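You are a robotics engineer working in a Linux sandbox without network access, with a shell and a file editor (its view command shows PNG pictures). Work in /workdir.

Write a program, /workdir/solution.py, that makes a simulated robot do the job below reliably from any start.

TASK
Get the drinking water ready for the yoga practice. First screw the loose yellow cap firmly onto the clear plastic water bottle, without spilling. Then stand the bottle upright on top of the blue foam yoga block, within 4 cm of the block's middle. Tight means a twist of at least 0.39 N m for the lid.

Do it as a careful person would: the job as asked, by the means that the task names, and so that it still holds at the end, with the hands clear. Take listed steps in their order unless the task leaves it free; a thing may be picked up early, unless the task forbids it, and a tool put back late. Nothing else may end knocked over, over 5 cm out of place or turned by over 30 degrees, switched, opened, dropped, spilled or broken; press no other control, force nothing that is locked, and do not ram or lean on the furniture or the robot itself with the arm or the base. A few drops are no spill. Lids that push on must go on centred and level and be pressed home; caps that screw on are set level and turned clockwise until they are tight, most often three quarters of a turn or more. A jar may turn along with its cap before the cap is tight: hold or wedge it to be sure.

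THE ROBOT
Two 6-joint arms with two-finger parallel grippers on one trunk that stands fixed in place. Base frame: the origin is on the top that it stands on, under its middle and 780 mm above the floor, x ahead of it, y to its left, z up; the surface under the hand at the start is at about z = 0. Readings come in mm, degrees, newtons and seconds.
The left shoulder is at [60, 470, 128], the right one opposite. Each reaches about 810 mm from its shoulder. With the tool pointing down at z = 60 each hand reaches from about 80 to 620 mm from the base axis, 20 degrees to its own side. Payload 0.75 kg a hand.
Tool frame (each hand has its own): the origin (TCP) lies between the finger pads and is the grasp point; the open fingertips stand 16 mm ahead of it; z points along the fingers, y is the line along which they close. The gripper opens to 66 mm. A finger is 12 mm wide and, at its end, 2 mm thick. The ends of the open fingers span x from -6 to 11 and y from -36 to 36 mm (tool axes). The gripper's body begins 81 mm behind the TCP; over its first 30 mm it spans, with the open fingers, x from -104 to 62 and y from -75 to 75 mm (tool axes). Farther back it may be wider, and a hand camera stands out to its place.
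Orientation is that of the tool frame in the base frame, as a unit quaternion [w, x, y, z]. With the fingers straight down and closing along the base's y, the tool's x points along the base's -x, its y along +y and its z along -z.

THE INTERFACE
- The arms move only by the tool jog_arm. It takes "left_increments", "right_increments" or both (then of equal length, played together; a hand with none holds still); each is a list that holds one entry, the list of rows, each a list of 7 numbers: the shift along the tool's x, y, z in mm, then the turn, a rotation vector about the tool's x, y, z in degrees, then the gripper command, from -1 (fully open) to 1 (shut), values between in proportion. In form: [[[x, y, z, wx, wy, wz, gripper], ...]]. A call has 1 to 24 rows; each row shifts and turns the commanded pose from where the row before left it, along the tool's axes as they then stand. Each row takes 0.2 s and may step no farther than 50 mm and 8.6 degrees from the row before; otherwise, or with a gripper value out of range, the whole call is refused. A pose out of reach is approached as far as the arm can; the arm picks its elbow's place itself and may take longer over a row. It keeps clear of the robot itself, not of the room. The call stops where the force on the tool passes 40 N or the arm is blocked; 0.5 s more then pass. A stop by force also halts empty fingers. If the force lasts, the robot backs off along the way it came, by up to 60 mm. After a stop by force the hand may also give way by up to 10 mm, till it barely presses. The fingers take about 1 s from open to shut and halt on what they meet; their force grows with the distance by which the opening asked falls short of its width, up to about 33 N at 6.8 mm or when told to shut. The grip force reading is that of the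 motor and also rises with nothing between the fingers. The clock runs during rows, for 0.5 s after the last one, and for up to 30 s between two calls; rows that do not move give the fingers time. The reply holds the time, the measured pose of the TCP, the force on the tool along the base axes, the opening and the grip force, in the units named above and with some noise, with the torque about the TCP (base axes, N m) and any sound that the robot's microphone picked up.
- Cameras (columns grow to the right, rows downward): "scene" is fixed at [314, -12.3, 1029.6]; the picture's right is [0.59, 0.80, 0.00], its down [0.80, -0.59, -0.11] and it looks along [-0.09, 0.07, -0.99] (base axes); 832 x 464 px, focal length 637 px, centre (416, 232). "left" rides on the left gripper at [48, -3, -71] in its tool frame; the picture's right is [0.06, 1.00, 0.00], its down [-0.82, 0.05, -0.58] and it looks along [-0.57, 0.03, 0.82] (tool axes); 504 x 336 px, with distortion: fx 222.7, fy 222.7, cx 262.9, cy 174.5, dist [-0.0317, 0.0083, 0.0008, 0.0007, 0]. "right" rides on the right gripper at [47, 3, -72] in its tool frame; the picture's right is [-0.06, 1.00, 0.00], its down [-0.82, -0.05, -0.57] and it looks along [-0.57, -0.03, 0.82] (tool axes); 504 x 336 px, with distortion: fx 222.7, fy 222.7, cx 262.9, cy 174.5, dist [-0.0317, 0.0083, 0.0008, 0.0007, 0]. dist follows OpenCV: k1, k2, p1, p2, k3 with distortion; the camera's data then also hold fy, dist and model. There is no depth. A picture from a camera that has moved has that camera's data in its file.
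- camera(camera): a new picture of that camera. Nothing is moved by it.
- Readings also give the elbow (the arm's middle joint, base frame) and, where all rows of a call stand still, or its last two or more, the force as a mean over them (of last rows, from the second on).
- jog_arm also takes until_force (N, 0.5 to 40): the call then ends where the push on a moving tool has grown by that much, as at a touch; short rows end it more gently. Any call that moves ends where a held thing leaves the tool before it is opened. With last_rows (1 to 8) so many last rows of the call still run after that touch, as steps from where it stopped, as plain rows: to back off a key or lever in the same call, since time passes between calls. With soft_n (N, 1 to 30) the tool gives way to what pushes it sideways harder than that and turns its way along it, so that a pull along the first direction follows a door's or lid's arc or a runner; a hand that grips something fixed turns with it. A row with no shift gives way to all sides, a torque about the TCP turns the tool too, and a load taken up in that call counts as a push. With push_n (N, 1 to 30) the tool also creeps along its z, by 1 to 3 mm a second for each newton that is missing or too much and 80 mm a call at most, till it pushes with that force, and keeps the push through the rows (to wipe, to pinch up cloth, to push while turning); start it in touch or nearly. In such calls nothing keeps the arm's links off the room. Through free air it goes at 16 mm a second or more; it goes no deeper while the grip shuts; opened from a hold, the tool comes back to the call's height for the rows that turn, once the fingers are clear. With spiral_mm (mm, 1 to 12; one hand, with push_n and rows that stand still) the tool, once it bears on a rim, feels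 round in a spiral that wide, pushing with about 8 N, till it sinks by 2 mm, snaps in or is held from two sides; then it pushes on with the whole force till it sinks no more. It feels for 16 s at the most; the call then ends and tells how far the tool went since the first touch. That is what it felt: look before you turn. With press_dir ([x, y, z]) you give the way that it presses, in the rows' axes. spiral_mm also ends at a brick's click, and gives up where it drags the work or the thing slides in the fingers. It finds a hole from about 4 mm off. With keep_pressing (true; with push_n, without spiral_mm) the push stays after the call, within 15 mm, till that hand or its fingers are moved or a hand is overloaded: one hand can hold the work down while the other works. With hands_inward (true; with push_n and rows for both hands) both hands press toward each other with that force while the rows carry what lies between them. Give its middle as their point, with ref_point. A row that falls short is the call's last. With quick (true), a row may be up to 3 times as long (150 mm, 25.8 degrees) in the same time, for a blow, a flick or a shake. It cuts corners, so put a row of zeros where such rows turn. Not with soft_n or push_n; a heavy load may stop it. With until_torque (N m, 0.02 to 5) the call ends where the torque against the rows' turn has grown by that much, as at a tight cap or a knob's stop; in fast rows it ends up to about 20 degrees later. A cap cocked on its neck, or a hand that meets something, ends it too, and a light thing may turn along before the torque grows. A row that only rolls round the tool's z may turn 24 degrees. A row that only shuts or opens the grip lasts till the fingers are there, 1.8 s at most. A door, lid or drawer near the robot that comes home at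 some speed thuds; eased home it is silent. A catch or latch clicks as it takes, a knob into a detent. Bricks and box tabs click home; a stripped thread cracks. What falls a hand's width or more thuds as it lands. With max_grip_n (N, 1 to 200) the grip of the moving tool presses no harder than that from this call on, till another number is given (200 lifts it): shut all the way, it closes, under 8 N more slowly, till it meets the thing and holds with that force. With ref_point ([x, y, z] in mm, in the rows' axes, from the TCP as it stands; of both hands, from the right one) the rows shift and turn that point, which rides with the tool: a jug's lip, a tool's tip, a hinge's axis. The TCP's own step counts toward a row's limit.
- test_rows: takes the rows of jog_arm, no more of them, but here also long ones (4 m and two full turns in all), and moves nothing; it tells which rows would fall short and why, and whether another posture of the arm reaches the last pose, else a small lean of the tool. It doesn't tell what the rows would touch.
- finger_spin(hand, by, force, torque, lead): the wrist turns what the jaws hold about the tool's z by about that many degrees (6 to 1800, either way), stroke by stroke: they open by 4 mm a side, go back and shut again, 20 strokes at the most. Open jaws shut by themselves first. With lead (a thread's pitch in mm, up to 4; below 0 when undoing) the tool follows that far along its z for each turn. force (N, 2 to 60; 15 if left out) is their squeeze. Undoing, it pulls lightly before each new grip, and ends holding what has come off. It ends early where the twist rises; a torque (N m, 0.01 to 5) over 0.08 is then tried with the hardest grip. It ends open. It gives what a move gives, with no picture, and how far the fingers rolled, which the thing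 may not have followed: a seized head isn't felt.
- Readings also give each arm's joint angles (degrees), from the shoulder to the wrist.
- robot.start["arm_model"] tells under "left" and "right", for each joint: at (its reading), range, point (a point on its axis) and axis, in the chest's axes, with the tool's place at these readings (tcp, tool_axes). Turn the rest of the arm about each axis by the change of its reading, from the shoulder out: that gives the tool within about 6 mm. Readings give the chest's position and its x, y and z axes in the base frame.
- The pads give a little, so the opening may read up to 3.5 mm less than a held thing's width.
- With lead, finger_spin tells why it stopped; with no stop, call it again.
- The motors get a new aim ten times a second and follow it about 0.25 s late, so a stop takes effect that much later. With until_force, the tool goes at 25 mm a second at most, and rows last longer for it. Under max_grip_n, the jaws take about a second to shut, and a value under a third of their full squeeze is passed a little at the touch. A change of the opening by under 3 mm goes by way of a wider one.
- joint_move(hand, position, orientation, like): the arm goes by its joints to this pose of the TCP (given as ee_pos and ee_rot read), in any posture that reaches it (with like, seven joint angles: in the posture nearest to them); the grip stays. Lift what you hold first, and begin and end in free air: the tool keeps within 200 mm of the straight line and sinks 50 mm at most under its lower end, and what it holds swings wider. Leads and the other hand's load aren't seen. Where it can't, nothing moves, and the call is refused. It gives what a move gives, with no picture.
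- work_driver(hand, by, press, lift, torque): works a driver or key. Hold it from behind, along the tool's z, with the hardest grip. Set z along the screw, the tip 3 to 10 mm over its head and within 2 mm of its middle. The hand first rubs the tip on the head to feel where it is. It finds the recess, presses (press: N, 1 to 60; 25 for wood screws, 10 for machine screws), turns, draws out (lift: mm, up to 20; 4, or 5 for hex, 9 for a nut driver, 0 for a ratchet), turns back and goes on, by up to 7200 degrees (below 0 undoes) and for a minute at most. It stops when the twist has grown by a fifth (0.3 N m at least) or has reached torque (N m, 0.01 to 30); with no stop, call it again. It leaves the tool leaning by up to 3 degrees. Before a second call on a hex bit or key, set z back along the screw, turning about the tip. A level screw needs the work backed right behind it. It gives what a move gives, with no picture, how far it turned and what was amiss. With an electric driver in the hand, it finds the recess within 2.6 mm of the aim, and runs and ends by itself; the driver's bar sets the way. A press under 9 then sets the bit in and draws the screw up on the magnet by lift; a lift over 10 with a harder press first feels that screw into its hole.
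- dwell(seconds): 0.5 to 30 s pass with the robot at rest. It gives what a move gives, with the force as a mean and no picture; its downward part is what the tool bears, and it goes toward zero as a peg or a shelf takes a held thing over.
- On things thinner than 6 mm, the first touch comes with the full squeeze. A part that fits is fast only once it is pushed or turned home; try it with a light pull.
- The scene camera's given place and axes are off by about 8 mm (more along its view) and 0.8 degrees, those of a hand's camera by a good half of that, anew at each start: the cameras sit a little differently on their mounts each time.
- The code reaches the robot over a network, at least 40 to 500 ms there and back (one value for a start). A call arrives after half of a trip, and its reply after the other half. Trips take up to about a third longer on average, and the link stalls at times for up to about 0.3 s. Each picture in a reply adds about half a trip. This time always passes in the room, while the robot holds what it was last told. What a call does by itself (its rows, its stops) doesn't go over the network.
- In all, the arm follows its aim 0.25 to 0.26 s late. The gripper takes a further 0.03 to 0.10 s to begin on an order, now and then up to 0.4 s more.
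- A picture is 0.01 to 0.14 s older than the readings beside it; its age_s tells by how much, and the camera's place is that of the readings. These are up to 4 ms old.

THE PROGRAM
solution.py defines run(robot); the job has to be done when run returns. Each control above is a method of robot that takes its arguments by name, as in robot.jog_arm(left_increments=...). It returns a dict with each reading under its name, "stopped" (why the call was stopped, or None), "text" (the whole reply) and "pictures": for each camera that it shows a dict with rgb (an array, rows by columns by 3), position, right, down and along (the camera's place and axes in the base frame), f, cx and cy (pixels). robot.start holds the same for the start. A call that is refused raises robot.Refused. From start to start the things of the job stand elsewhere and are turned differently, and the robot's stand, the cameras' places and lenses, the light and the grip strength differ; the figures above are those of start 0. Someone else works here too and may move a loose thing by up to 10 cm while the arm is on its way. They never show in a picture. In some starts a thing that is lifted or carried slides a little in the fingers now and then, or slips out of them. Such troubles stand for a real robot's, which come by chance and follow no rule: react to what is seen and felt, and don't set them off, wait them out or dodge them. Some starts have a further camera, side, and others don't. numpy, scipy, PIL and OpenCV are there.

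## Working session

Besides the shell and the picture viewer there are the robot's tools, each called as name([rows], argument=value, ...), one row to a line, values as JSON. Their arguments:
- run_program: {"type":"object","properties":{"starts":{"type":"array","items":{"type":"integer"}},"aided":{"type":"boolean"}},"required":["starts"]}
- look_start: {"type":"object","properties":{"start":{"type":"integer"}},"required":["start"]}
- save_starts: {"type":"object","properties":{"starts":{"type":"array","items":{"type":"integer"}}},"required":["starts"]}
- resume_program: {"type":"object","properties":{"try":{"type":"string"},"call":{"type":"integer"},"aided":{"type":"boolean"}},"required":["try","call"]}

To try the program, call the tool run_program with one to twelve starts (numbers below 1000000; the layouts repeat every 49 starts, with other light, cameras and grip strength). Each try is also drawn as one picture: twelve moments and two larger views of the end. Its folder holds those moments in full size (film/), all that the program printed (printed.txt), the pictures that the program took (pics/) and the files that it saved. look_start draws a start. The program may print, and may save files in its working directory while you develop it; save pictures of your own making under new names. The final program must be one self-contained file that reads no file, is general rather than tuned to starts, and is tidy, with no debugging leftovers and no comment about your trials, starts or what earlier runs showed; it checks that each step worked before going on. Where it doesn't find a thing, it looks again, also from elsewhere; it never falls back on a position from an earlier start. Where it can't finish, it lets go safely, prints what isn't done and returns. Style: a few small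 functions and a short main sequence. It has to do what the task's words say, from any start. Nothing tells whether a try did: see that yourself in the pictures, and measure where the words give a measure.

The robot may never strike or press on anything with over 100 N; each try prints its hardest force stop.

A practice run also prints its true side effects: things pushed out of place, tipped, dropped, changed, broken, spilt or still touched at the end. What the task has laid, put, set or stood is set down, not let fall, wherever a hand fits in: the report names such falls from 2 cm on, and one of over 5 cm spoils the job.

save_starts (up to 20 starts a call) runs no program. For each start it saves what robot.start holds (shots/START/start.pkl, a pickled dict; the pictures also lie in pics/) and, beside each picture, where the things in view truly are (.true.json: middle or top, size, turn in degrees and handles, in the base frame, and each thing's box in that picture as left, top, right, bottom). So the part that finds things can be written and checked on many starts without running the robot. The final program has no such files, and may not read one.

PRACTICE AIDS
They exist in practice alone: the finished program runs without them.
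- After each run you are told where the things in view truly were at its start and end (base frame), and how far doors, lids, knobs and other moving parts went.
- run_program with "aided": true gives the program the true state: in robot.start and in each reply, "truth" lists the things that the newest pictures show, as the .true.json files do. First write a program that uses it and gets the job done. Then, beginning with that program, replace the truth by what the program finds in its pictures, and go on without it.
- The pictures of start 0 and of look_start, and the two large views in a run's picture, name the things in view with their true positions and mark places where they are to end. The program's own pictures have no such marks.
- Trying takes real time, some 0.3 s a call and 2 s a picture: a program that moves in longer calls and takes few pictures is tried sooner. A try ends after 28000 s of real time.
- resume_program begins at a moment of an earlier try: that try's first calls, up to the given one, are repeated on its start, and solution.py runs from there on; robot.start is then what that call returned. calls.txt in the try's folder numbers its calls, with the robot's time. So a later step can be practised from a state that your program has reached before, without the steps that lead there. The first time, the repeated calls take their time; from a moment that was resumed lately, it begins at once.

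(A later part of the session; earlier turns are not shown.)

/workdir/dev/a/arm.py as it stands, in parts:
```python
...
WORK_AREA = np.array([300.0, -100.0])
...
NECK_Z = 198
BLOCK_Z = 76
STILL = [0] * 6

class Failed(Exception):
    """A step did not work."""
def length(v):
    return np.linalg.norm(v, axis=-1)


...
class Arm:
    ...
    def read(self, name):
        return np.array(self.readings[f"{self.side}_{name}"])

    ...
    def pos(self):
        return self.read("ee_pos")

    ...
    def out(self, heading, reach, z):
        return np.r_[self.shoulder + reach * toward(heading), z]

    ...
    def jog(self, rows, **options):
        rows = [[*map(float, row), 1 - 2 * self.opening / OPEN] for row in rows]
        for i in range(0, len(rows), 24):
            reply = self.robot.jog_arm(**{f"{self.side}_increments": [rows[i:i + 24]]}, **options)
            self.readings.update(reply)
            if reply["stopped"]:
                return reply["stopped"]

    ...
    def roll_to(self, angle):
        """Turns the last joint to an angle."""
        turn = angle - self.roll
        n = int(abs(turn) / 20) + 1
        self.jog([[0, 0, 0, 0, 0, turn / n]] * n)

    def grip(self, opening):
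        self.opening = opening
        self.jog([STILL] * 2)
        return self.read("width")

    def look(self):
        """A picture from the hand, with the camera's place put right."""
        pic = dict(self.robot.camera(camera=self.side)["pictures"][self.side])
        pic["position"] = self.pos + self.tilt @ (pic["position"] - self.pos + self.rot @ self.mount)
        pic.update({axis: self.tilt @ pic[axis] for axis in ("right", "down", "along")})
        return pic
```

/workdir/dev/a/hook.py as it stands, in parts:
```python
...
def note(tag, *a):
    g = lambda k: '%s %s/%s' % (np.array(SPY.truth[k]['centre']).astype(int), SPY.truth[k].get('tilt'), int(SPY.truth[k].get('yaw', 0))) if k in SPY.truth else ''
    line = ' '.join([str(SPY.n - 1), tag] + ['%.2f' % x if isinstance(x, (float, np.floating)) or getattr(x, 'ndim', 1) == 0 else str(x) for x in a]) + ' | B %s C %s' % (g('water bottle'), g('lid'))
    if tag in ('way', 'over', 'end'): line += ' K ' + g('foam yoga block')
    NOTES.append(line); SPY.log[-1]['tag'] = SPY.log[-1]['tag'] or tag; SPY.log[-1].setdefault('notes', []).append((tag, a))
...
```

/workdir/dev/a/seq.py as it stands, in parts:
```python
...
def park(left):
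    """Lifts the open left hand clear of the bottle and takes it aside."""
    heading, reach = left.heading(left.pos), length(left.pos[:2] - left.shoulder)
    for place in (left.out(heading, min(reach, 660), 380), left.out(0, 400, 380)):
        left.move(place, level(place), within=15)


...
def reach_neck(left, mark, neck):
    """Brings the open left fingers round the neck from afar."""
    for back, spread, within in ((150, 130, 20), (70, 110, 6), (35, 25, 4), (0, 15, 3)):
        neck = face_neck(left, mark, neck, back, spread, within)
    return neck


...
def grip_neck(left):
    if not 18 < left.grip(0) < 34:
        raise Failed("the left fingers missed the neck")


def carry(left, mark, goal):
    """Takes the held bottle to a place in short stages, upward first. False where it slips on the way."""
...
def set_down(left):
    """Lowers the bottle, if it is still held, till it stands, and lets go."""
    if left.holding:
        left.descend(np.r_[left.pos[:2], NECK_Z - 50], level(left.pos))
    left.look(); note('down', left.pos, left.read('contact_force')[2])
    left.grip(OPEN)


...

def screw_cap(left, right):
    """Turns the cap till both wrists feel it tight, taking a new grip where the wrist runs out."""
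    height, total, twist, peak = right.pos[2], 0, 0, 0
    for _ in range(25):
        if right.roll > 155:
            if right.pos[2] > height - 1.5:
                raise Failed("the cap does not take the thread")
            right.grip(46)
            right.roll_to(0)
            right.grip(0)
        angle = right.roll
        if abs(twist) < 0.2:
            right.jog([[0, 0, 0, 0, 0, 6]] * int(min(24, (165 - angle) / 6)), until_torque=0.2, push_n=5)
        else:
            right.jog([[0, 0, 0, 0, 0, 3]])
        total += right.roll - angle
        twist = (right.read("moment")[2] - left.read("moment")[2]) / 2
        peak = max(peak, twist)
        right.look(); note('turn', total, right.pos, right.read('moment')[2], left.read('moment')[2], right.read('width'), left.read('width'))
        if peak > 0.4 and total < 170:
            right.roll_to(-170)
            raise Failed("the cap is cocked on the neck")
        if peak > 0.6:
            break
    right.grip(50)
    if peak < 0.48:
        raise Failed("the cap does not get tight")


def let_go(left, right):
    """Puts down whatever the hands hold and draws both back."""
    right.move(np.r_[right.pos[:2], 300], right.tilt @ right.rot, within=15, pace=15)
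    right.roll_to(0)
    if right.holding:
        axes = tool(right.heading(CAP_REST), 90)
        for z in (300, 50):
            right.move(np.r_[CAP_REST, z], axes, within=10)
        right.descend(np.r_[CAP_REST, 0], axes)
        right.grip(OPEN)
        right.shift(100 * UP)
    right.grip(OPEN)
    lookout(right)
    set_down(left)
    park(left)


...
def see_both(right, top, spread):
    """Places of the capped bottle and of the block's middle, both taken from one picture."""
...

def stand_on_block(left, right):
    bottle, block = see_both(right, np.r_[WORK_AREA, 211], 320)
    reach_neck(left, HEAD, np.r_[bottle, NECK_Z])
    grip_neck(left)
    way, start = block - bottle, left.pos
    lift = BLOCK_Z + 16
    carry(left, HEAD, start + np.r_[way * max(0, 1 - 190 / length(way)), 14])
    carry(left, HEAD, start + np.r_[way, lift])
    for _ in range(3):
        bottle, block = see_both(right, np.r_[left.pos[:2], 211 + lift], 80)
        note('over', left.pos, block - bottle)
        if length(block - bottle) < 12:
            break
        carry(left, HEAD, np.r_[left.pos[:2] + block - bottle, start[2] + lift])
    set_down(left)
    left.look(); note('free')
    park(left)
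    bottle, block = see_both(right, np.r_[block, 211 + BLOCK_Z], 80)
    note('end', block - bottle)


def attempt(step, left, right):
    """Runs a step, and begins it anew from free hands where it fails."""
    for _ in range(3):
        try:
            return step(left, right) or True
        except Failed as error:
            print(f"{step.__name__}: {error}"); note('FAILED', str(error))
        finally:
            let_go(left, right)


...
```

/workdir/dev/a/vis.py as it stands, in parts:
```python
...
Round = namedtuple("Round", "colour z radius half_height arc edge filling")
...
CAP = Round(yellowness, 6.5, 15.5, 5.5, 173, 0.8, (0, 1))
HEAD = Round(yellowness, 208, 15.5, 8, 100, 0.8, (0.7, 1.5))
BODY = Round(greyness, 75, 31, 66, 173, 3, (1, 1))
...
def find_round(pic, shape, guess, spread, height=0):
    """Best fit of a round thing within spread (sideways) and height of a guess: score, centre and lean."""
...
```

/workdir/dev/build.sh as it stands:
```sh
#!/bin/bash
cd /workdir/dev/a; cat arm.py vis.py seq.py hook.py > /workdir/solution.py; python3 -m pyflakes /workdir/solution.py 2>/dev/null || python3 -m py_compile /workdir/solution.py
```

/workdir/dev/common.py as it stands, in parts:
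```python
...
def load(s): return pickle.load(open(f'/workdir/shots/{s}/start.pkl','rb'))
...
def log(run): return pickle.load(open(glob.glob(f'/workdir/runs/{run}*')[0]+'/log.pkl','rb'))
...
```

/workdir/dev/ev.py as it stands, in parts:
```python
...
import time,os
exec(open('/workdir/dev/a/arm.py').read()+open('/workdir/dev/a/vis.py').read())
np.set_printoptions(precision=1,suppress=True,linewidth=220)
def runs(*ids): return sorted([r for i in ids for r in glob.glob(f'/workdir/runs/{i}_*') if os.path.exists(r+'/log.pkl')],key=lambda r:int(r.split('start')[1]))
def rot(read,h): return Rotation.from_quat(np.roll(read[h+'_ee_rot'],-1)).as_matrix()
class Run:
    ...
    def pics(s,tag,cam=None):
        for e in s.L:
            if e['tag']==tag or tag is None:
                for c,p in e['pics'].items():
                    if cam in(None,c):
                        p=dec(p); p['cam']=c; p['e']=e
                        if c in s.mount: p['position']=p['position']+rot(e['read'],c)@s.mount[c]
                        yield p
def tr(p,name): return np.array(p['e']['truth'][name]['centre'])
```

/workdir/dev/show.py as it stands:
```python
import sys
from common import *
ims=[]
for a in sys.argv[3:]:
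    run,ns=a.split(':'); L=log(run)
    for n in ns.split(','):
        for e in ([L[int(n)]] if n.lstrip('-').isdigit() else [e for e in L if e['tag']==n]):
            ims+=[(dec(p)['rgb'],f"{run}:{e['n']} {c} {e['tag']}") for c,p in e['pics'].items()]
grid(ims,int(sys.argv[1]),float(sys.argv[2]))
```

```bash
cd /workdir/dev; python3 - <<'E'
from common import *
L=log('020_start0'); print(L[-1]['truth']['lid']); print(L[-1]['truth']['water bottle'])
E
grep -h ' turn ' ../runs/020_start[13]/notes.txt | sed 's/  */ /g' | cut -c1-130; grep -h -E 'way|over|end|down|free' ../runs/020_start[13]/notes.txt | sed 's/  */ /g' | cut -c1-150
```

```text
{'name': 'lid', 'centre': [411.0, 183.0, 286.0], 'size': [32.0, 32.0, 13.0], 'yaw': -55.0, 'tilt': 0, 'foot_top_z': [280.0, 293.0], 'n': 329}
{'name': 'water bottle', 'centre': [411.0, 183.0, 183.0], 'size': [64.0, 64.0, 213.0], 'yaw': 148.0, 'tilt': 0, 'foot_top_z': [76.0, 289.0], 'n': 329}
152 turn 143.40 [234.4 -81.7 220.6] 0.03 0.07 30.00 51.20 | B [237 -82 107] 0/180 C [237 -83 212] 1/47
154 turn 253.40 [233.5 -81.6 218. ] -0.50 0.27 29.90 51.10 | B [236 -82 107] 0/-179 C [236 -83 210] 1/-64
156 turn 253.40 [233.4 -81.6 218. ] 0.18 -0.02 29.90 51.00 | B [236 -82 107] 0/-179 C [236 -83 210] 1/-64
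158 turn 256.30 [233.1 -81.4 217.9] -0.46 0.31 30.00 50.90 | B [236 -82 107] 0/-179 C [236 -83 210] 0/-66
160 turn 256.80 [233. -81.4 217.9] 0.28 -0.16 29.90 50.90 | B [236 -82 107] 0/-179 C [236 -83 210] 1/-66
162 turn 258.00 [232.8 -81.5 218.1] 0.64 -0.46 29.90 50.90 | B [236 -82 107] 1/-180 C [235 -83 210] 1/-67
164 turn 261.00 [231.9 -81.4 218.2] 0.65 -0.48 30.00 50.90 | B [236 -82 107] 1/-180 C [235 -83 210] 1/-68
166 turn 264.10 [231.1 -81. 218.4] 0.67 -0.53 30.50 50.90 | B [235 -82 107] 1/-180 C [235 -84 210] 1/-68
121 turn 143.40 [195.4 -82.9 224.1] 0.08 -0.01 29.90 52.10 | B [201 -81 107] 0/-103 C [201 -81 211] 0/46
123 turn 257.20 [193.7 -82.3 222.3] -0.44 0.34 29.70 51.80 | B [200 -81 107] 0/-101 C [200 -82 210] 1/-65
125 turn 257.10 [193.6 -82.2 222.3] 0.28 -0.20 30.00 51.60 | B [200 -81 107] 0/-101 C [200 -81 210] 0/-65
127 turn 259.20 [193. -82.3 222.2] 0.55 -0.40 29.90 51.60 | B [200 -81 107] 1/-101 C [199 -81 210] 1/-66
129 turn 261.70 [192.7 -82.2 222.3] 0.66 -0.45 29.90 51.30 | B [200 -81 107] 1/-101 C [199 -81 210] 1/-68
131 turn 264.90 [192.3 -81.8 222.5] 0.68 -0.49 29.90 51.30 | B [200 -81 107] 1/-101 C [199 -81 210] 1/-70
133 turn 267.20 [191.9 -81.6 222.5] 0.76 -0.50 29.90 51.30 | B [200 -81 107] 1/-101 C [198 -81 210] 1/-71
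17 down [287.8 29.4 193.6] 2.70 | B [319 6 107] 0/-167 C [ 280 -200 7] 0/-90
73 down [220. -74.9 193.6] 10.80 | B [233 -76 108] 3/179 C [ 280 -200 7] 0/-90
176 down [223.8 -84.7 152.8] 7.80 | B [236 -82 107] 1/-179 C [236 -83 210] 1/-67
181 way 1.00 [234.8 -81.9 211. ] 0.94 [176. 218.] | B [236 -81 107] 0/-179 C [236 -81 210] 0/-67 K [175 215 38] 0/77
259 way 1.00 [175.2 219.5 303. ] 0.37 [176. 216.] | B [179 216 203] 1/146 C [177 216 307] 1/-102 K [175 215 38] 0/77
259 over [168.7 210. 288.4] [ 0.8 -3.5] | B [179 216 203] 1/146 C [177 216 307] 1/-102 K [175 215 38] 0/77
266 down [170.1 210.1 268.3] 21.80 | B [180 217 183] 1/146 C [179 216 286] 1/-101
268 free | B [181 217 183] 0/146 C [181 217 286] 0/-101
271 way 1.00 [181.3 217.2 287. ] 0.46 [176. 218.] | B [181 217 183] 0/146 C [181 217 286] 0/-101 K [175 215 38] 0/77
271 end [-5.3 0.8] | B [181 217 183] 0/146 C [181 217 286] 0/-101 K [175 215 38] 0/77
276 down [450.9 465.7 386.7] -0.70 | B [181 217 183] 0/146 C [181 217 286] 0/-101
46 down [191.5 -74.4 201.5] 10.20 | B [199 -78 107] 2/-104 C [ 280 -200 7] 0/-90
142 down [193.4 -79.7 159.4] 8.30 | B [201 -80 107] 0/-101 C [200 -81 210] 0/-70
147 way 0.89 [196.6 -56.4 211. ] 0.61 [269. 227.] | B [201 -80 107] 0/-101 C [201 -80 210] 0/-70 K [270 208 38] 0/-149
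235 way 0.86 [275.9 216.3 303. ] 0.31 [272. 227.] | B [279 210 203] 3/-95 C [276 204 307] 3/-64 K [270 208 38] 0/-149
235 over [266.7 204.5 294.1] [-3.9 10.7] | B [279 210 203] 3/-95 C [276 204 307] 3/-64 K [270 208 38] 0/-149
243 down [266.7 204.8 274.7] 15.90 | B [278 211 184] 4/-95 C [276 204 287] 4/-64
245 free | B [281 218 183] 0/-96 C [281 218 286] 0/-65
249 way 0.90 [278.5 231.6 287. ] 0.21 [267.2 228.4] | B [281 218 183] 0/-96 C [281 218 286] 0/-65 K [270 208 38] 0/-149
249 end [-11.3 -3.2] | B [281 218 183] 0/-96 C [281 218 286] 0/-65 K [270 208 38] 0/-149
254 down [454.5 475.4 389. ] -0.80 | B [281 218 183] 0/-96 C [281 218 286] 0/-65
```

```bash
cd /workdir/dev; python3 - <<'E'
s=open('a/vis.py').read()
s=s.replace("HEAD = Round(yellowness, 208, 15.5, 8, 100, 0.8, (0.7, 1.5))","HEAD = Round(yellowness, 213.5, 15.5, 2.5, 100, 0.8, (0.7, 1.5))")
open('a/vis.py','w').write(s)
s=open('a/seq.py').read()
old=s[s.index('def screw_cap'):s.index('def let_go')]
new='''def screw_cap(left, right):
    """Turns the cap till both wrists feel it tight, taking a new grip where the wrist runs out."""
    height, start, twists = right.pos[2], right.roll, [0]
    right.jog([[0, 0, 0, 0, 0, 7]] * 24, until_torque=0.25, push_n=5)
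    while max(twists) < 0.6 and sum(twist > 0.3 for twist in twists) < 9 and len(twists) < 50:
        if right.roll > 160:
            if right.pos[2] > height - 1.5:
                raise Failed("the cap does not take the thread")
            right.grip(46)
            right.roll_to(40)
            right.grip(0)
            start -= 120
        right.jog([[0, 0, 0, 0, 0, 3 if twists[-1] > 0.15 else 8]])
        twists.append((right.read("moment")[2] - left.read("moment")[2]) / 2)
        if twists[-1] > 0.15: right.look()
        note('turn', right.roll - start, right.pos, right.read('moment')[2], left.read('moment')[2], right.read('width'), left.read('width'))
        if twists[-1] > 0.35 and right.roll - start < 170:
            right.roll_to(start - 20)
            raise Failed("the cap is cocked on the neck")
    right.grip(50)
    if max(twists) < 0.45:
        raise Failed("the cap does not get tight")


'''
s=s.replace(old,new)
old=s[s.index('def stand_on_block'):s.index('def attempt')]
new='''def lift_onto_block(left, right, way, base):
    """Carries the held bottle low up to the block, then up and over its middle, as the cameras see it."""
    start, lift = left.pos, BLOCK_Z - base + 16
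    if length(way) > 200 and not carry(left, HEAD, start + np.r_[way * (1 - 190 / length(way)), 14]):
        raise Failed("the bottle slipped")
    goal = start + np.r_[way, lift]
    for _ in range(4):
        if not carry(left, HEAD, goal):
            raise Failed("the bottle slipped")
        bottle, block = see_both(right, np.r_[left.pos[:2], TOP_Z + BLOCK_Z + 16], 80)
        note('over', left.pos, block - bottle)
        if length(block - bottle) < 12:
            return
        goal[:2] = left.pos[:2] + block - bottle


def stand_on_block(left, right):
    base = 0
    bottle, block = see_both(right, np.r_[WORK_AREA, TOP_Z], 320)
    for _ in range(4):
        try:
            reach_neck(left, HEAD, np.r_[bottle, NECK_Z + base])
            grip_neck(left)
            lift_onto_block(left, right, block - bottle, base)
        except Failed as error:
            print(f"trying again: {error}"); note('FAILED', str(error))
        if left.opening == 0:
            set_down(left)
            bottle, base = left.pos[:2], BLOCK_Z * (left.pos[2] > NECK_Z + BLOCK_Z / 2)
            left.look(); note('free')
        park(left)
        bottle, block = see_both(right, np.r_[bottle, TOP_Z + base], 160)
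        note('end', block - bottle)
        if base and length(block - bottle) < 25:
            return
    raise Failed("the bottle does not come to stand in the block's middle")


'''
s=s.replace(old,new)
open('a/seq.py','w').write(s)
s=open('a/arm.py').read().replace("BLOCK_Z = 76\n","TOP_Z = 211\nBLOCK_Z = 76\n"); open('a/arm.py','w').write(s)
E
./build.sh
cat > summ.py <<'E'
import sys,glob,pickle,numpy as np
np.set_printoptions(precision=0,suppress=True,linewidth=250)
for path in sorted([r for i in sys.argv[1].split(',') for r in glob.glob(f'/workdir/runs/{i}_*')],key=lambda r:int(r.split('start')[1])):
    L=pickle.load(open(path+'/log.pkl','rb')); N=[(t,a,e) for e in L for t,a in e.get('notes',[])]
    g=lambda tag:[(a,e) for t,a,e in N if t==tag]
    mn=lambda tag,i:'%.2f'%min([a[i] for a,e in g(tag)]) if g(tag) else '-'
    T=L[-1]['truth']; o=path.split('/')[-1]
    if 'water bottle' in T and 'foam yoga block' in T:
        B,K,C=(np.array(T[k]['centre']) for k in('water bottle','foam yoga block','lid'))
        o+=' off %.0f z %.0f cap %.0f'%(np.linalg.norm((B-K)[:2]),B[2],C[2]-B[2])
        tilts=[e['truth']['water bottle']['tilt'] for e in L if 'water bottle' in e['truth']]; o+=' maxtilt %d'%max(tilts)
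    tw=[(a[2]-a[3])/2 for a,e in g('turn')]
    if tw: o+=' twist %.2f@%.0f free %.2f n%d'%(max(tw),g('turn')[-1][0][0],tw[0],sum(t>0.3 for t in tw))
    o+=f" | ring {mn('ring',1)} head {mn('head',1)} cap {mn('cap',0)} neck {mn('neck',0)} ht {mn('height',1)} views {len(g('survey'))},{len(g('way'))}"
    if g('seated'): o+=' seat %.0f'%(g('seated')[-1][0][0][2]-g('capgrip')[-1][0][0][2])
    if g('end'): o+=' end %s'%g('end')[-1][0][0]
    print(o,len(L),[ (e['n'],a[0][:40]) for a,e in g('FAILED')] or '')
E
```

```text
(no output)
```

run_program(starts=[4,5,6,7,8,9], aided=true)

```text
start 4: the program ran to its end; ended at 323 s after 254 calls; force stops 0; side effects: none; picture: runs/021_start4/film.png
truly, at the start (base frame, mm): water bottle middle [228.0, 7.0, 107.0], turned 178.0 degrees; foam yoga block middle [173.0, 187.0, 38.0], turned -9.0 degrees; lid middle [230.0, -200.0, 7.0], turned -90.0 degrees
truly, at the end (base frame, mm): water bottle middle [172.0, 163.0, 183.0], turned 153.0 degrees; foam yoga block middle [173.0, 187.0, 38.0], turned -9.0 degrees; hand towel middle [491.0, 520.0, 3.0]; lid middle [172.0, 163.0, 286.0], turned -72.0 degrees

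start 5: the program ran to its end; ended at 196 s after 216 calls; force stops 2, the hardest at 40 N; side effects: none; picture: runs/021_start5/film.png
truly, at the start (base frame, mm): water bottle middle [398.0, 22.0, 107.0], turned -88.0 degrees; foam yoga block middle [345.0, 334.0, 38.0], turned 0.0 degrees; flaxseed eye pillow middle [276.0, -525.0, 12.0]; cork yoga block middle [470.0, -550.0, 38.0], turned -2.0 degrees; lid middle [280.0, -150.0, 7.0], turned -90.0 degrees
truly, at the end (base frame, mm): water bottle middle [106.0, -328.0, 107.0], turned -127.0 degrees; foam yoga block middle [345.0, 334.0, 38.0], turned 0.0 degrees; lid middle [280.0, -150.0, 7.0], turned -90.0 degrees; flaxseed eye pillow middle [276.0, -525.0, 12.0]
close_bottle: stopped in row 1 (left hand): the force on the tool passed its limit at 40 N (the readings are from after the stop); the commanded pose is now the measured one
CRASH 217 Failed('stopped in row 3 (left hand): the force on the tool passed its limit at 40 N (the readings are from after the stop); the commanded pose is now ['attempt', 'let_go', 'park', 'move', 'shift']

start 6: the program ran to its end; ended at 335 s after 288 calls; force stops 0; side effects: none; picture: runs/021_start6/film.png
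truly, at the start (base frame, mm): water bottle middle [326.0, 3.0, 107.0], turned 174.0 degrees; foam yoga block middle [243.0, 270.0, 38.0], turned -175.0 degrees; lid middle [280.0, -200.0, 7.0], turned -90.0 degrees
truly, at the end (base frame, mm): water bottle middle [239.0, 259.0, 183.0], turned 140.0 degrees; foam yoga block middle [243.0, 270.0, 38.0], turned -175.0 degrees; lid middle [239.0, 259.0, 286.0], turned -96.0 degrees; hand towel middle [541.0, 520.0, 3.0]

start 7: the program ran to its end; ended at 383 s after 309 calls; force stops 0; side effects: none; picture: runs/021_start7/film.png
truly, at the start (base frame, mm): water bottle middle [282.0, -18.0, 107.0], turned 75.0 degrees; foam yoga block middle [334.0, 179.0, 38.0], turned -112.0 degrees; lid middle [280.0, -150.0, 7.0], turned -90.0 degrees
truly, at the end (base frame, mm): water bottle middle [329.0, 179.0, 183.0], turned 87.0 degrees; foam yoga block middle [334.0, 179.0, 38.0], turned -112.0 degrees; lid middle [329.0, 179.0, 286.0], turned -74.0 degrees; hand towel middle [541.0, 570.0, 3.0]

start 8: the program ran to its end; ended at 333 s after 291 calls; force stops 0; side effects: none; picture: runs/021_start8/film.png
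truly, at the start (base frame, mm): water bottle middle [269.0, -6.0, 107.0], turned -155.0 degrees; foam yoga block middle [177.0, 223.0, 38.0], turned 171.0 degrees; lid middle [280.0, -150.0, 7.0], turned -90.0 degrees
truly, at the end (base frame, mm): water bottle middle [178.0, 211.0, 183.0], turned 156.0 degrees; foam yoga block middle [177.0, 223.0, 38.0], turned 171.0 degrees; lid middle [178.0, 211.0, 286.0], turned -158.0 degrees; hand towel middle [541.0, 570.0, 3.0]

start 9: the program ran to its end; ended at 270 s after 232 calls; force stops 1, the hardest at 47 N; side effects: water bottle is still touched; water bottle/cap is still touched; picture: runs/021_start9/film.png
truly, at the start (base frame, mm): water bottle middle [349.0, 117.0, 107.0], turned -50.0 degrees; foam yoga block middle [398.0, 272.0, 38.0], turned -4.0 degrees; flaxseed eye pillow middle [276.0, -525.0, 12.0]; cork yoga block middle [470.0, -550.0, 38.0], turned -2.0 degrees
truly, at the end (base frame, mm): water bottle middle [183.0, -50.0, 109.0], turned -63.0 degrees; foam yoga block middle [398.0, 272.0, 38.0], turned -4.0 degrees; lid middle [300.0, -356.0, 9.0], turned -21.0 degrees; flaxseed eye pillow middle [276.0, -525.0, 12.0]; cork yoga block middle [470.0, -550.0, 38.0], turned -2.0 degrees
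close_bottle: the cap does not take the thread
CRASH 233 Failed('stopped in row 2 (right hand): the force on the tool passed its limit at 47 N (the readings are from after the stop); the commanded pose is no ['attempt', 'let_go', 'descend', 'shift']
```

```bash
cd /workdir/dev; python3 summ.py 021
```

```text
021_start4 off 24 z 183 cap 103 maxtilt 5 twist 0.70@274 free 0.10 n7 | ring 0.88 head 0.92 cap 0.70 neck 0.99 ht 0.60 views 8,3 seat 205 end [ 1. 24.] 255 
021_start5 off 704 z 107 cap -100 maxtilt 3 | ring 0.86 head - cap - neck - ht 0.56 views 9,0 217 [(209, 'stopped in row 1 (left hand): the force ')]
021_start6 off 12 z 183 cap 103 maxtilt 4 twist 0.74@271 free 0.12 n8 | ring 0.81 head 0.84 cap 0.73 neck 1.00 ht 0.61 views 8,3 seat 204 end [ 7. 18.] 289 
021_start7 off 5 z 183 cap 103 maxtilt 3 twist 0.60@269 free 0.08 n7 | ring 0.82 head 0.87 cap 1.00 neck 0.97 ht 0.63 views 8,4 seat 207 end [5. 3.] 310 
021_start8 off 12 z 183 cap 103 maxtilt 5 twist 0.56@269 free 0.12 n9 | ring 0.81 head 0.74 cap 1.00 neck 0.95 ht 0.54 views 10,3 seat 205 end [ 1. 14.] 292 
021_start9 off 387 z 109 cap -100 maxtilt 9 twist 0.27@311 free 0.06 n0 | ring 0.79 head - cap 0.87 neck 0.99 ht 0.69 views 8,0 seat 209 233 [(220, 'the cap does not take the thread')]
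```

```bash
cd /workdir/runs; grep -v height 021_start5/notes.txt | sed 's/  */ /g' | cut -c1-130 | head -40; echo;  grep -v -E 'height|ring ' 021_start9/notes.txt | sed 's/  */ /g' | cut -c1-150 | head -50
```

```text
3 survey bottle 0.88 [393.7 29.4 75. ] | B [398 22 107] 0/-88 C [ 280 -150 7] 0/-90
4 survey cap 0.76 [ 280. -140.2 6.5] | B [398 22 107] 0/-88 C [ 280 -150 7] 0/-90
5 survey block 0.00 [ -80.7 -231.3] | B [398 22 107] 0/-88 C [ 280 -150 7] 0/-90
6 survey block 0.82 [340. 320.] | B [398 22 107] 0/-88 C [ 280 -150 7] 0/-90
7 survey bottle 0.88 [393.4 29.1 75. ] | B [398 22 107] 0/-88 C [ 280 -150 7] 0/-90
9 ring 150 0.96 [403.6 27.1 185.6] lean -6.30 rel [ 12.7 6.5 161.8] | B [398 22 107] 0/-88 C [ 280 -150 7] 0/-90
11 ring 70 0.86 [401.9 30.6 184.9] lean -2.70 rel [ 3. 1. 66.7] | B [398 22 107] 0/-88 C [ 280 -150 7] 0/-90
13 ring 35 0.94 [403.5 27.8 186.9] lean -5.70 rel [-2.9 -0.8 37.8] | B [398 22 107] 0/-88 C [ 280 -150 7] 0/-90
15 ring 0 0.96 [404.8 26.2 187.7] lean -0.60 rel [-1. -0.2 0.9] | B [398 22 107] 0/-88 C [ 280 -150 7] 0/-90
16 survey bottle 0.87 [397.7 29.3 75. ] | B [398 22 107] 0/-88 C [ 280 -150 7] 0/-90
16 spot [-260. -160.] | B [398 22 107] 0/-88 C [ 280 -150 7] 0/-90
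32 down [406.7 25.8 204.3] 9.00 | B [400 19 107] 1/-88 C [ 280 -150 7] 0/-90
36 ring 35 0.92 [404.3 25.3 186.6] lean -1.20 rel [ 1.2 -0.9 34.4] | B [400 18 107] 0/-88 C [ 280 -150 7] 0/-90
39 ring 0 0.98 [406. 23. 187.1] lean 0.60 rel [0.1 0.6 2.2] | B [400 18 107] 0/-88 C [ 280 -150 7] 0/-90
40 survey bottle 0.87 [395.7 26.7 75. ] | B [400 18 107] 0/-88 C [ 280 -150 7] 0/-90
40 spot [-255. -155.] | B [400 18 107] 0/-88 C [ 280 -150 7] 0/-90
93 down [ 148.1 -131.2 188.5] 8.00 | B [ 136 -140 108] 3/-117 C [ 280 -150 7] 0/-90
97 ring 35 0.97 [ 140.7 -140.9 187.8] lean 4.80 rel [ 0.2 -10.9 43.6] | B [ 132 -144 107] 0/-117 C [ 280 -150 7] 0/-90
101 ring 35 0.99 [ 140.5 -139.3 187.6] lean 0.60 rel [ 1.3 0.4 32.5] | B [ 132 -144 107] 0/-117 C [ 280 -150 7] 0/-90
104 ring 0 0.99 [ 140.5 -139. 186.1] lean -0.60 rel [ 0.7 0.6 -0. ] | B [ 132 -144 107] 0/-117 C [ 280 -150 7] 0/-90
105 survey bottle 0.48 [ -3.5 -17.1 75. ] | B [ 132 -144 107] 0/-117 C [ 280 -150 7] 0/-90
105 spot [ -30. -170.] | B [ 132 -144 107] 0/-117 C [ 280 -150 7] 0/-90
148 down [ 110.7 -310.1 190.7] 7.10 | B [ 104 -314 107] 3/-125 C [ 280 -150 7] 0/-90
152 ring 35 0.97 [ 114.8 -315.4 187. ] lean 2.10 rel [-0.3 4.1 41.2] | B [ 106 -318 107] 0/-125 C [ 280 -150 7] 0/-90
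160 ring 35 0.98 [ 114.9 -316.6 187.5] lean 3.00 rel [-7.5 1.3 36.7] | B [ 106 -318 107] 0/-125 C [ 280 -150 7] 0/-90
168 ring 0 0.96 [ 114.7 -315. 185.9] lean 0.00 rel [-6.6 0.2 -1.8] | B [ 106 -318 107] 0/-125 C [ 280 -150 7] 0/-90
169 survey bottle 0.49 [ -9.1 -17.1 75. ] | B [ 106 -318 107] 0/-125 C [ 280 -150 7] 0/-90
169 spot [ -90. -145.] | B [ 106 -318 107] 0/-125 C [ 280 -150 7] 0/-90
187 down [ 113.6 -317.5 193.2] 8.50 | B [ 107 -328 107] 0/-124 C [ 280 -150 7] 0/-90
191 ring 35 0.96 [ 114.9 -326.4 187.9] lean -0.60 rel [-2.7 -2.2 43.8] | B [ 106 -328 107] 0/-127 C [ 280 -150 7] 0/-90
199 ring 35 0.97 [ 114.6 -326.9 188.3] lean -0.30 rel [-8.1 -0.5 36. ] | B [ 106 -328 107] 0/-127 C [ 280 -150 7] 0/-90
207 ring 0 1.00 [ 111.4 -324.6 187.5] lean 1.20 rel [11.2 -2.6 -1.7] | B [ 106 -328 107] 0/-127 C [ 280 -150 7] 0/-90
 ! 209 jog_arm stopped in row 1 (left hand): the force on the tool passed its limit at 40 N (the readings are from after the stop)
209 FAILED stopped in row 1 (left hand): the force on the tool passed its limit at 40 N (the readings are from after the stop); th
 ! 210 jog_arm {'stops so far': '1, the hardest at 40 N'}
 ! 211 jog_arm {'stops so far': '1, the hardest at 40 N'}
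 ! 212 jog_arm {'stops so far': '1, the hardest at 40 N'}
 ! 213 jog_arm {'stops so far': '1, the hardest at 40 N'}
214 down [ 111.8 -323.8 185.9] 0.00 | B [ 106 -328 107] 0/-127 C [ 280 -150 7] 0/-90
 ! 215 jog_arm {'stops so far': '1, the hardest at 40 N'}

3 survey bottle 0.97 [348.7 111.3 75. ] | B [349 117 107] 0/-50 C [ 280 -150 7] 0/-90
4 survey cap 1.00 [ 278.7 -154.2 6.5] | B [349 117 107] 0/-50 C [ 280 -150 7] 0/-90
5 survey block 0.80 [404. 264.] | B [349 117 107] 0/-50 C [ 280 -150 7] 0/-90
6 survey bottle 0.98 [348.9 111.1 75. ] | B [349 117 107] 0/-50 C [ 280 -150 7] 0/-90
20 survey bottle 0.75 [351.4 112.6 75. ] | B [349 117 107] 0/-50 C [ 280 -150 7] 0/-90
20 spot [-165. -160.] | B [349 117 107] 0/-50 C [ 280 -150 7] 0/-90
64 down [167.2 -52.1 209.1] 7.50 | B [186 -52 107] 2/-75 C [ 280 -150 7] 0/-90
81 survey bottle 0.55 [187. -59.6 75. ] | B [187 -56 107] 0/-75 C [ 280 -150 7] 0/-90
81 spot [ 0. 10.] | B [187 -56 107] 0/-75 C [ 280 -150 7] 0/-90
92 cap 0.97 [ 271. -163.7 6.5] [ 279.3 -154.4 168.8] | B [187 -56 107] 0/-75 C [ 280 -150 7] 0/-90
95 cap 0.87 [ 278.2 -160.5 6.5] [ 270.4 -163.4 61.7] | B [187 -56 107] 0/-75 C [ 280 -150 7] 0/-90
95 lean [-2.1 -3.5 0. ] | B [187 -56 107] 0/-75 C [ 280 -150 7] 0/-90
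101 cap 0.92 [ 281.1 -158. 6.5] [ 280.4 -158.1 41.5] | B [187 -56 107] 0/-75 C [ 280 -150 7] 0/-90
105 touch [ 280.9 -157.7 17.6] [-1. -1.6 3.1] | B [187 -56 107] 0/-75 C [ 280 -150 7] 0/-90
106 capgrip [ 280.6 -158.6 17.6] 29.70 | B [187 -56 107] 0/-75 C [ 279 -151 7] 0/-90
110 rest [ 298.7 -353.7 43.1] 30.00 | B [187 -56 107] 0/-75 C [ 299 -353 33] 2/-120
111 survey bottle 0.62 [187. -59.7 75. ] | B [187 -56 107] 0/-75 C [ 299 -353 33] 2/-120
133 survey bottle 0.55 [186.2 -62.6 75. ] | B [187 -56 107] 0/-75 C [ 298 -354 34] 2/-121
133 spot [0. 0.] | B [187 -56 107] 0/-75 C [ 298 -354 34] 2/-121
142 steady [166.2 -60.1 165.1] 52.50 [-0.6 2.2 11.6] | B [187 -57 107] 0/-75 C [ 299 -354 34] 2/-121
146 neck 0.99 [191.2 -65.5 201. ] [167.8 -80.6 279.5] | B [187 -57 107] 0/-75 C [161 -70 269] 1/177
150 neck 1.00 [191.4 -65.9 201. ] [169.9 -86.1 259.7] | B [187 -57 107] 0/-75 C [163 -76 248] 1/177
156 above [192.7 -65. 237.3] [ 4.7 13.3 7.2] | B [187 -57 107] 0/-75 C [186 -55 226] 1/177
 ! 157 jog_arm {'the right tool went since the first touch': [1.5, 3.2, -3.8]}
159 seated [193.6 -61.9 226.2] 30.30 | B [188 -56 107] 1/-75 C [187 -52 217] 9/175
 ! 160 jog_arm stopped in row 14 (right hand): the torque grew by the amount asked; the commanded pose is now the measured one
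161 turn 99.50 [204.5 -65.8 227.5] 0.08 -0.04 30.50 50.20 | B [181 -54 108] 3/-78 C [198 -52 220] 12/75
162 turn 107.20 [206.3 -67.5 227.6] 0.21 -0.07 30.50 50.10 | B [182 -54 108] 3/-78 C [201 -54 220] 12/67
163 turn 115.00 [207.3 -69.4 227.8] 0.23 -0.02 30.50 50.10 | B [182 -54 108] 3/-78 C [202 -56 220] 12/59
165 turn 123.00 [209. -70.8 227.8] 0.36 0.00 30.50 49.80 | B [183 -53 108] 3/-77 C [204 -57 220] 12/51
167 turn 125.90 [209.1 -71.4 228. ] 0.36 -0.04 30.50 49.80 | B [183 -53 108] 3/-77 C [204 -58 220] 12/48
169 turn 128.90 [208.8 -72. 228.1] 0.31 -0.01 30.50 50.00 | B [183 -53 108] 3/-77 C [204 -58 220] 12/45
171 turn 131.80 [209.6 -72.4 228.1] 0.35 0.03 30.50 50.00 | B [184 -53 108] 3/-77 C [205 -59 220] 12/42
173 turn 134.90 [210.7 -72.9 228.1] 0.37 0.05 30.50 50.00 | B [184 -53 108] 3/-77 C [206 -59 220] 12/39
175 turn 137.60 [211. -73. 228.2] 0.41 0.06 30.50 49.70 | B [184 -52 108] 4/-77 C [207 -59 220] 12/36
177 turn 140.40 [211. -73.2 228.3] 0.40 0.03 30.40 49.70 | B [185 -52 108] 4/-77 C [207 -60 220] 12/33
179 turn 143.30 [211.2 -73.6 228.4] 0.42 0.07 30.40 49.90 | B [185 -52 108] 4/-76 C [207 -60 220] 12/30
181 turn 146.40 [210.9 -74.1 228.8] 0.40 0.05 30.40 49.90 | B [185 -52 108] 4/-76 C [207 -61 221] 12/27
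183 turn 149.50 [211.2 -74.5 228.9] 0.41 0.06 30.40 49.90 | B [185 -52 108] 4/-76 C [208 -61 221] 13/24
184 turn 152.60 [210.9 -75.1 228.9] 0.35 0.11 30.40 49.90 | B [185 -52 108] 4/-76 C [208 -62 221] 13/21
185 turn 161.20 [210.8 -75.4 229. ] 0.25 0.15 30.40 49.90 | B [186 -51 108] 5/-75 C [208 -62 221] 13/12
186 turn 169.10 [210.3 -74.3 229.3] 0.19 0.05 30.40 49.40 | B [187 -50 108] 5/-72 C [208 -62 221] 14/5
187 turn 177.60 [208.4 -71.2 228.9] 0.13 0.03 30.40 47.90 | B [187 -48 108] 6/-66 C [206 -58 221] 15/-4
189 turn 185.20 [208. -71.6 229. ] 0.27 -0.07 30.40 48.10 | B [188 -48 108] 6/-65 C [206 -59 221] 15/-11
190 turn 188.20 [207.5 -72.1 229.1] 0.24 -0.04 30.40 48.10 | B [188 -48 108] 6/-65 C [205 -60 221] 15/-14
192 turn 195.90 [207.6 -72.8 229.4] 0.25 -0.09 30.40 47.70 | B [189 -47 108] 7/-65 C [205 -61 221] 15/-22
194 turn 199.20 [207.6 -72.8 229.4] 0.28 -0.05 30.40 47.60 | B [189 -47 108] 7/-65 C [205 -61 221] 15/-25
195 turn 202.40 [207.5 -72.8 229.5] 0.22 -0.03 30.40 47.60 | B [190 -47 108] 7/-64 C [205 -61 222] 16/-29
197 turn 209.90 [207.2 -73.1 229.5] 0.33 -0.20 29.90 47.50 | B [191 -46 109] 7/-64 C [205 -61 222] 16/-36
199 turn 212.70 [207.1 -73. 229.5] 0.31 -0.10 29.90 47.20 | B [191 -46 109] 8/-63 C [205 -62 222] 16/-39
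```

View /workdir/runs/021_start5/film.png

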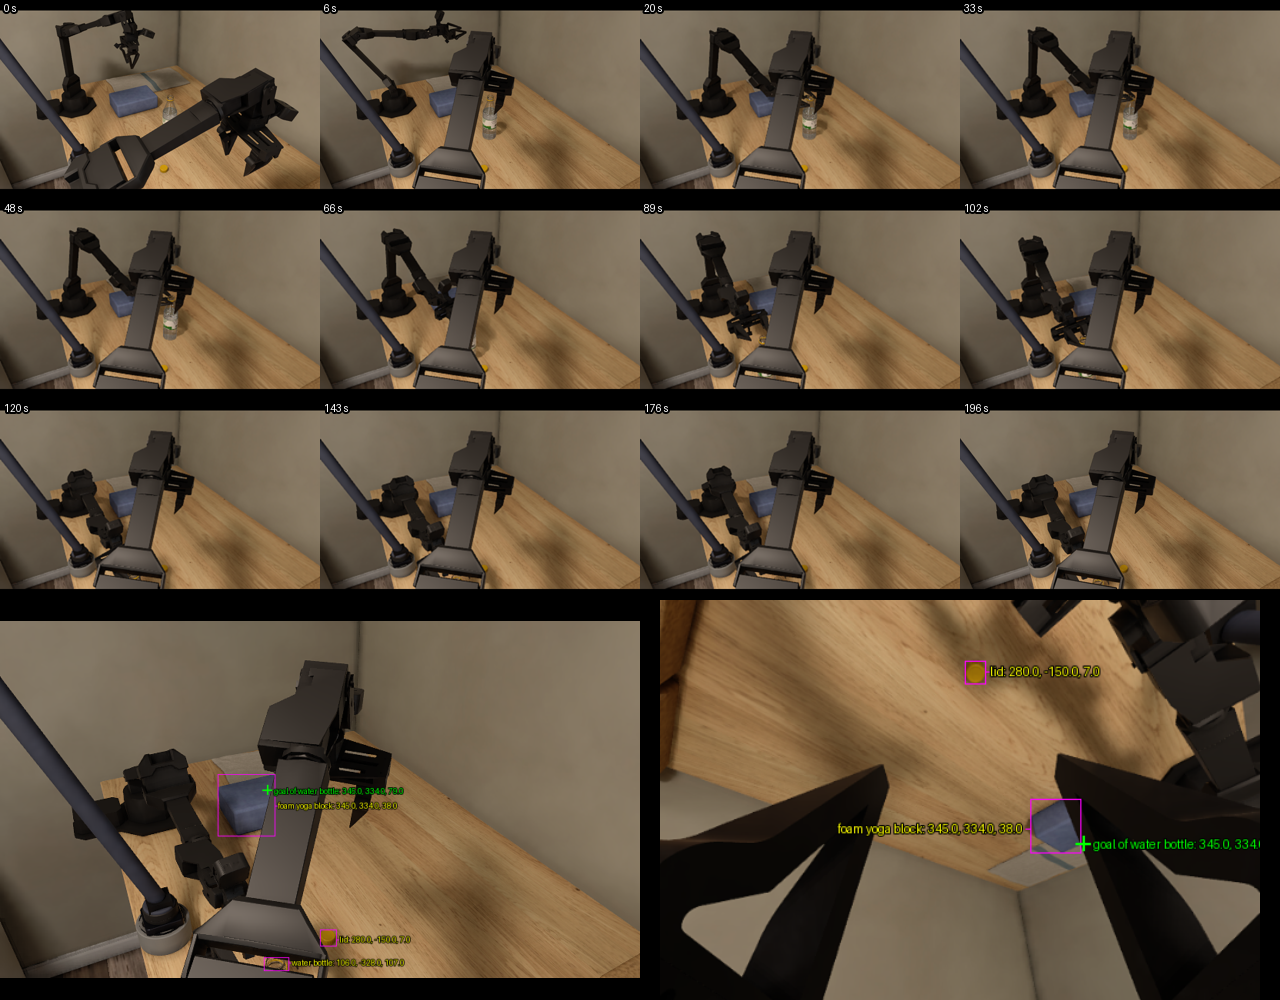

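```bash
cd /workdir/dev; export OMP_NUM_THREADS=1; cat > t10.py <<'E'
from ev import *
import sys
for path in runs(*sys.argv[1].split(',')):
    r=Run(path); o=path[-11:]
    for p in r.pics('above','right'):
        e=p['e']; R=rot(e['read'],'right'); pos=np.array(e['read']['right_ee_pos'])
        s,c,_=find_round(p,CAP,pos+9*R[:,2],10,6)
        s0,c0,_=find_round(p,CAP,pos+9.5*R[:,2],10)
        ring=[a[1] for q in r.L[:e['n']] for t,a in q.get('notes',[]) if t=='neck'][-1]
        d=(tr(p,'lid')-tr(p,'water bottle'))*[1,1,0]@R
        q=[x for x in r.L[e['n']:] if x['tag']=='seated'][0]; j=[x for x in r.L[e['n']:] if 'spiral_mm' in x['kw']][0]
        d2=(np.array(q['truth']['lid']['centre'])-q['truth']['water bottle']['centre'])*[1,1,0]@R
        print(o,'held %.2f'%s,(c-pos)@R,'flat',((c0-pos)@R)[:2],'tcp-ring',((pos-ring)@R)[:2],'true C-B',d[:2],tr(p,'lid')[2],'-> ',d2[:2],q['truth']['lid']['centre'][2],q['truth']['lid']['tilt'],'dt %.1f'%(j['read']['t']-e['read']['t']),'moved',(np.array(j['read']['right_ee_pos'])-pos)@R,(j['extra'].get('stopped') or '')[30:45])
E
python3 t10.py 020,021; sed -n 11,22p ../runs/021_start5/notes.txt | sed 's/  */ /g' | cut -c1-130; python3 show.py 3 1 021_start9:150,156,158,159 021_start8:seated 021_start7:seated
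```

```text
/020_start0 held 0.38 [ 0.3  1.4 10.7] flat [1.1 1.7] tcp-ring [2.3 0.1] true C-B [ 2.8 -0.2] 233.0 ->  [ 0.7 -0.7] 213.0 0 dt 7.5 moved [-1.9 -0.9 19.8]  it sank and be
/020_start1 held 0.60 [-1.6 -0.1 12.9] flat [-0.1  0.2] tcp-ring [ 1.5 -1.3] true C-B [-1. -2.] 223.0 ->  [-1.4  0.2] 213.0 1 dt 7.7 moved [-2.3  2.3 10.5]  it sank and be
/020_start3 held 0.57 [ 1.8  0.3 11.2] flat [3.4 0.4] tcp-ring [-0.8 -2.6] true C-B [ 2.1 -0.8] 228.0 ->  [-0.7 -0.7] 213.0 1 dt 12.2 moved [-3.2  2.2 15.5]  it sank and be
/021_start4 held 0.60 [-0.4 -1.1 11.3] flat [ 0.7 -1.2] tcp-ring [ 0.9 -0.8] true C-B [ 1.4 -0.2] 222.0 ->  [0. 0.] 213.0 0 dt 18.6 moved [-3.3  1.2 11.9] 
/021_start6 held 0.54 [-2.7 -1.1 10.8] flat [-1.7 -1.4] tcp-ring [2.8 3.5] true C-B [-1.6 -1.2] 231.0 ->  [0. 0.] 213.0 0 dt 18.7 moved [ 0.6  1.  19.8] 
/021_start7 held 0.48 [ 2.6 -0.3 26.6] flat [-1.2  1.1] tcp-ring [-1.4  0.2] true C-B [-3.   2.7] 229.0 ->  [0. 0.] 213.0 0 dt 8.5 moved [ 3.4 -1.3 16.4]  it sank and be
/021_start8 held 0.61 [-1.7  1.1 11.1] flat [-0.8  0.8] tcp-ring [-0.7 -2.5] true C-B [-1.6  4.2] 232.0 ->  [1.4 0.1] 213.0 0 dt 8.6 moved [ 3.4 -2.7 19.2]  it sank and be
/021_start9 held 0.37 [-2.4 -2.1 13.8] flat [-1.1 -2. ] tcp-ring [-1.5  0.5] true C-B [ 0.6 -2.1] 226.0 ->  [ 2.  -3.6] 217.0 9 dt 18.0 moved [ 3.7 -1.7 10.8] 
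16 spot [-260. -160.] | B [398 22 107] 0/-88 C [ 280 -150 7] 0/-90
18 height 4.50 0.89 [405.4 26.3 186.1] 26.00 0.60 | B [398 22 107] 0/-88 C [ 280 -150 7] 0/-90
20 height 4.50 0.92 [406.1 25.2 185.9] 26.00 -4.50 | B [398 21 107] 0/-88 C [ 280 -150 7] 0/-90
22 height 4.50 0.92 [406.1 25.1 186. ] 25.90 -10.00 | B [398 21 107] 0/-88 C [ 280 -150 7] 0/-90
24 height 4.50 0.80 [406.2 24.8 187.7] 25.00 -11.20 | B [398 21 107] 0/-90 C [ 280 -150 7] 0/-90
26 height -9.00 0.56 [406.8 25.9 201.5] 24.70 -8.60 | B [400 20 107] 0/-91 C [ 280 -150 7] 0/-90
32 down [406.7 25.8 204.3] 9.00 | B [400 19 107] 1/-88 C [ 280 -150 7] 0/-90
36 ring 35 0.92 [404.3 25.3 186.6] lean -1.20 rel [ 1.2 -0.9 34.4] | B [400 18 107] 0/-88 C [ 280 -150 7] 0/-90
39 ring 0 0.98 [406. 23. 187.1] lean 0.60 rel [0.1 0.6 2.2] | B [400 18 107] 0/-88 C [ 280 -150 7] 0/-90
40 survey bottle 0.87 [395.7 26.7 75. ] | B [400 18 107] 0/-88 C [ 280 -150 7] 0/-90
40 spot [-255. -155.] | B [400 18 107] 0/-88 C [ 280 -150 7] 0/-90
42 height 1.50 0.85 [404.7 24.2 187. ] 26.30 2.70 | B [399 18 107] 0/-88 C [ 280 -150 7] 0/-90
```

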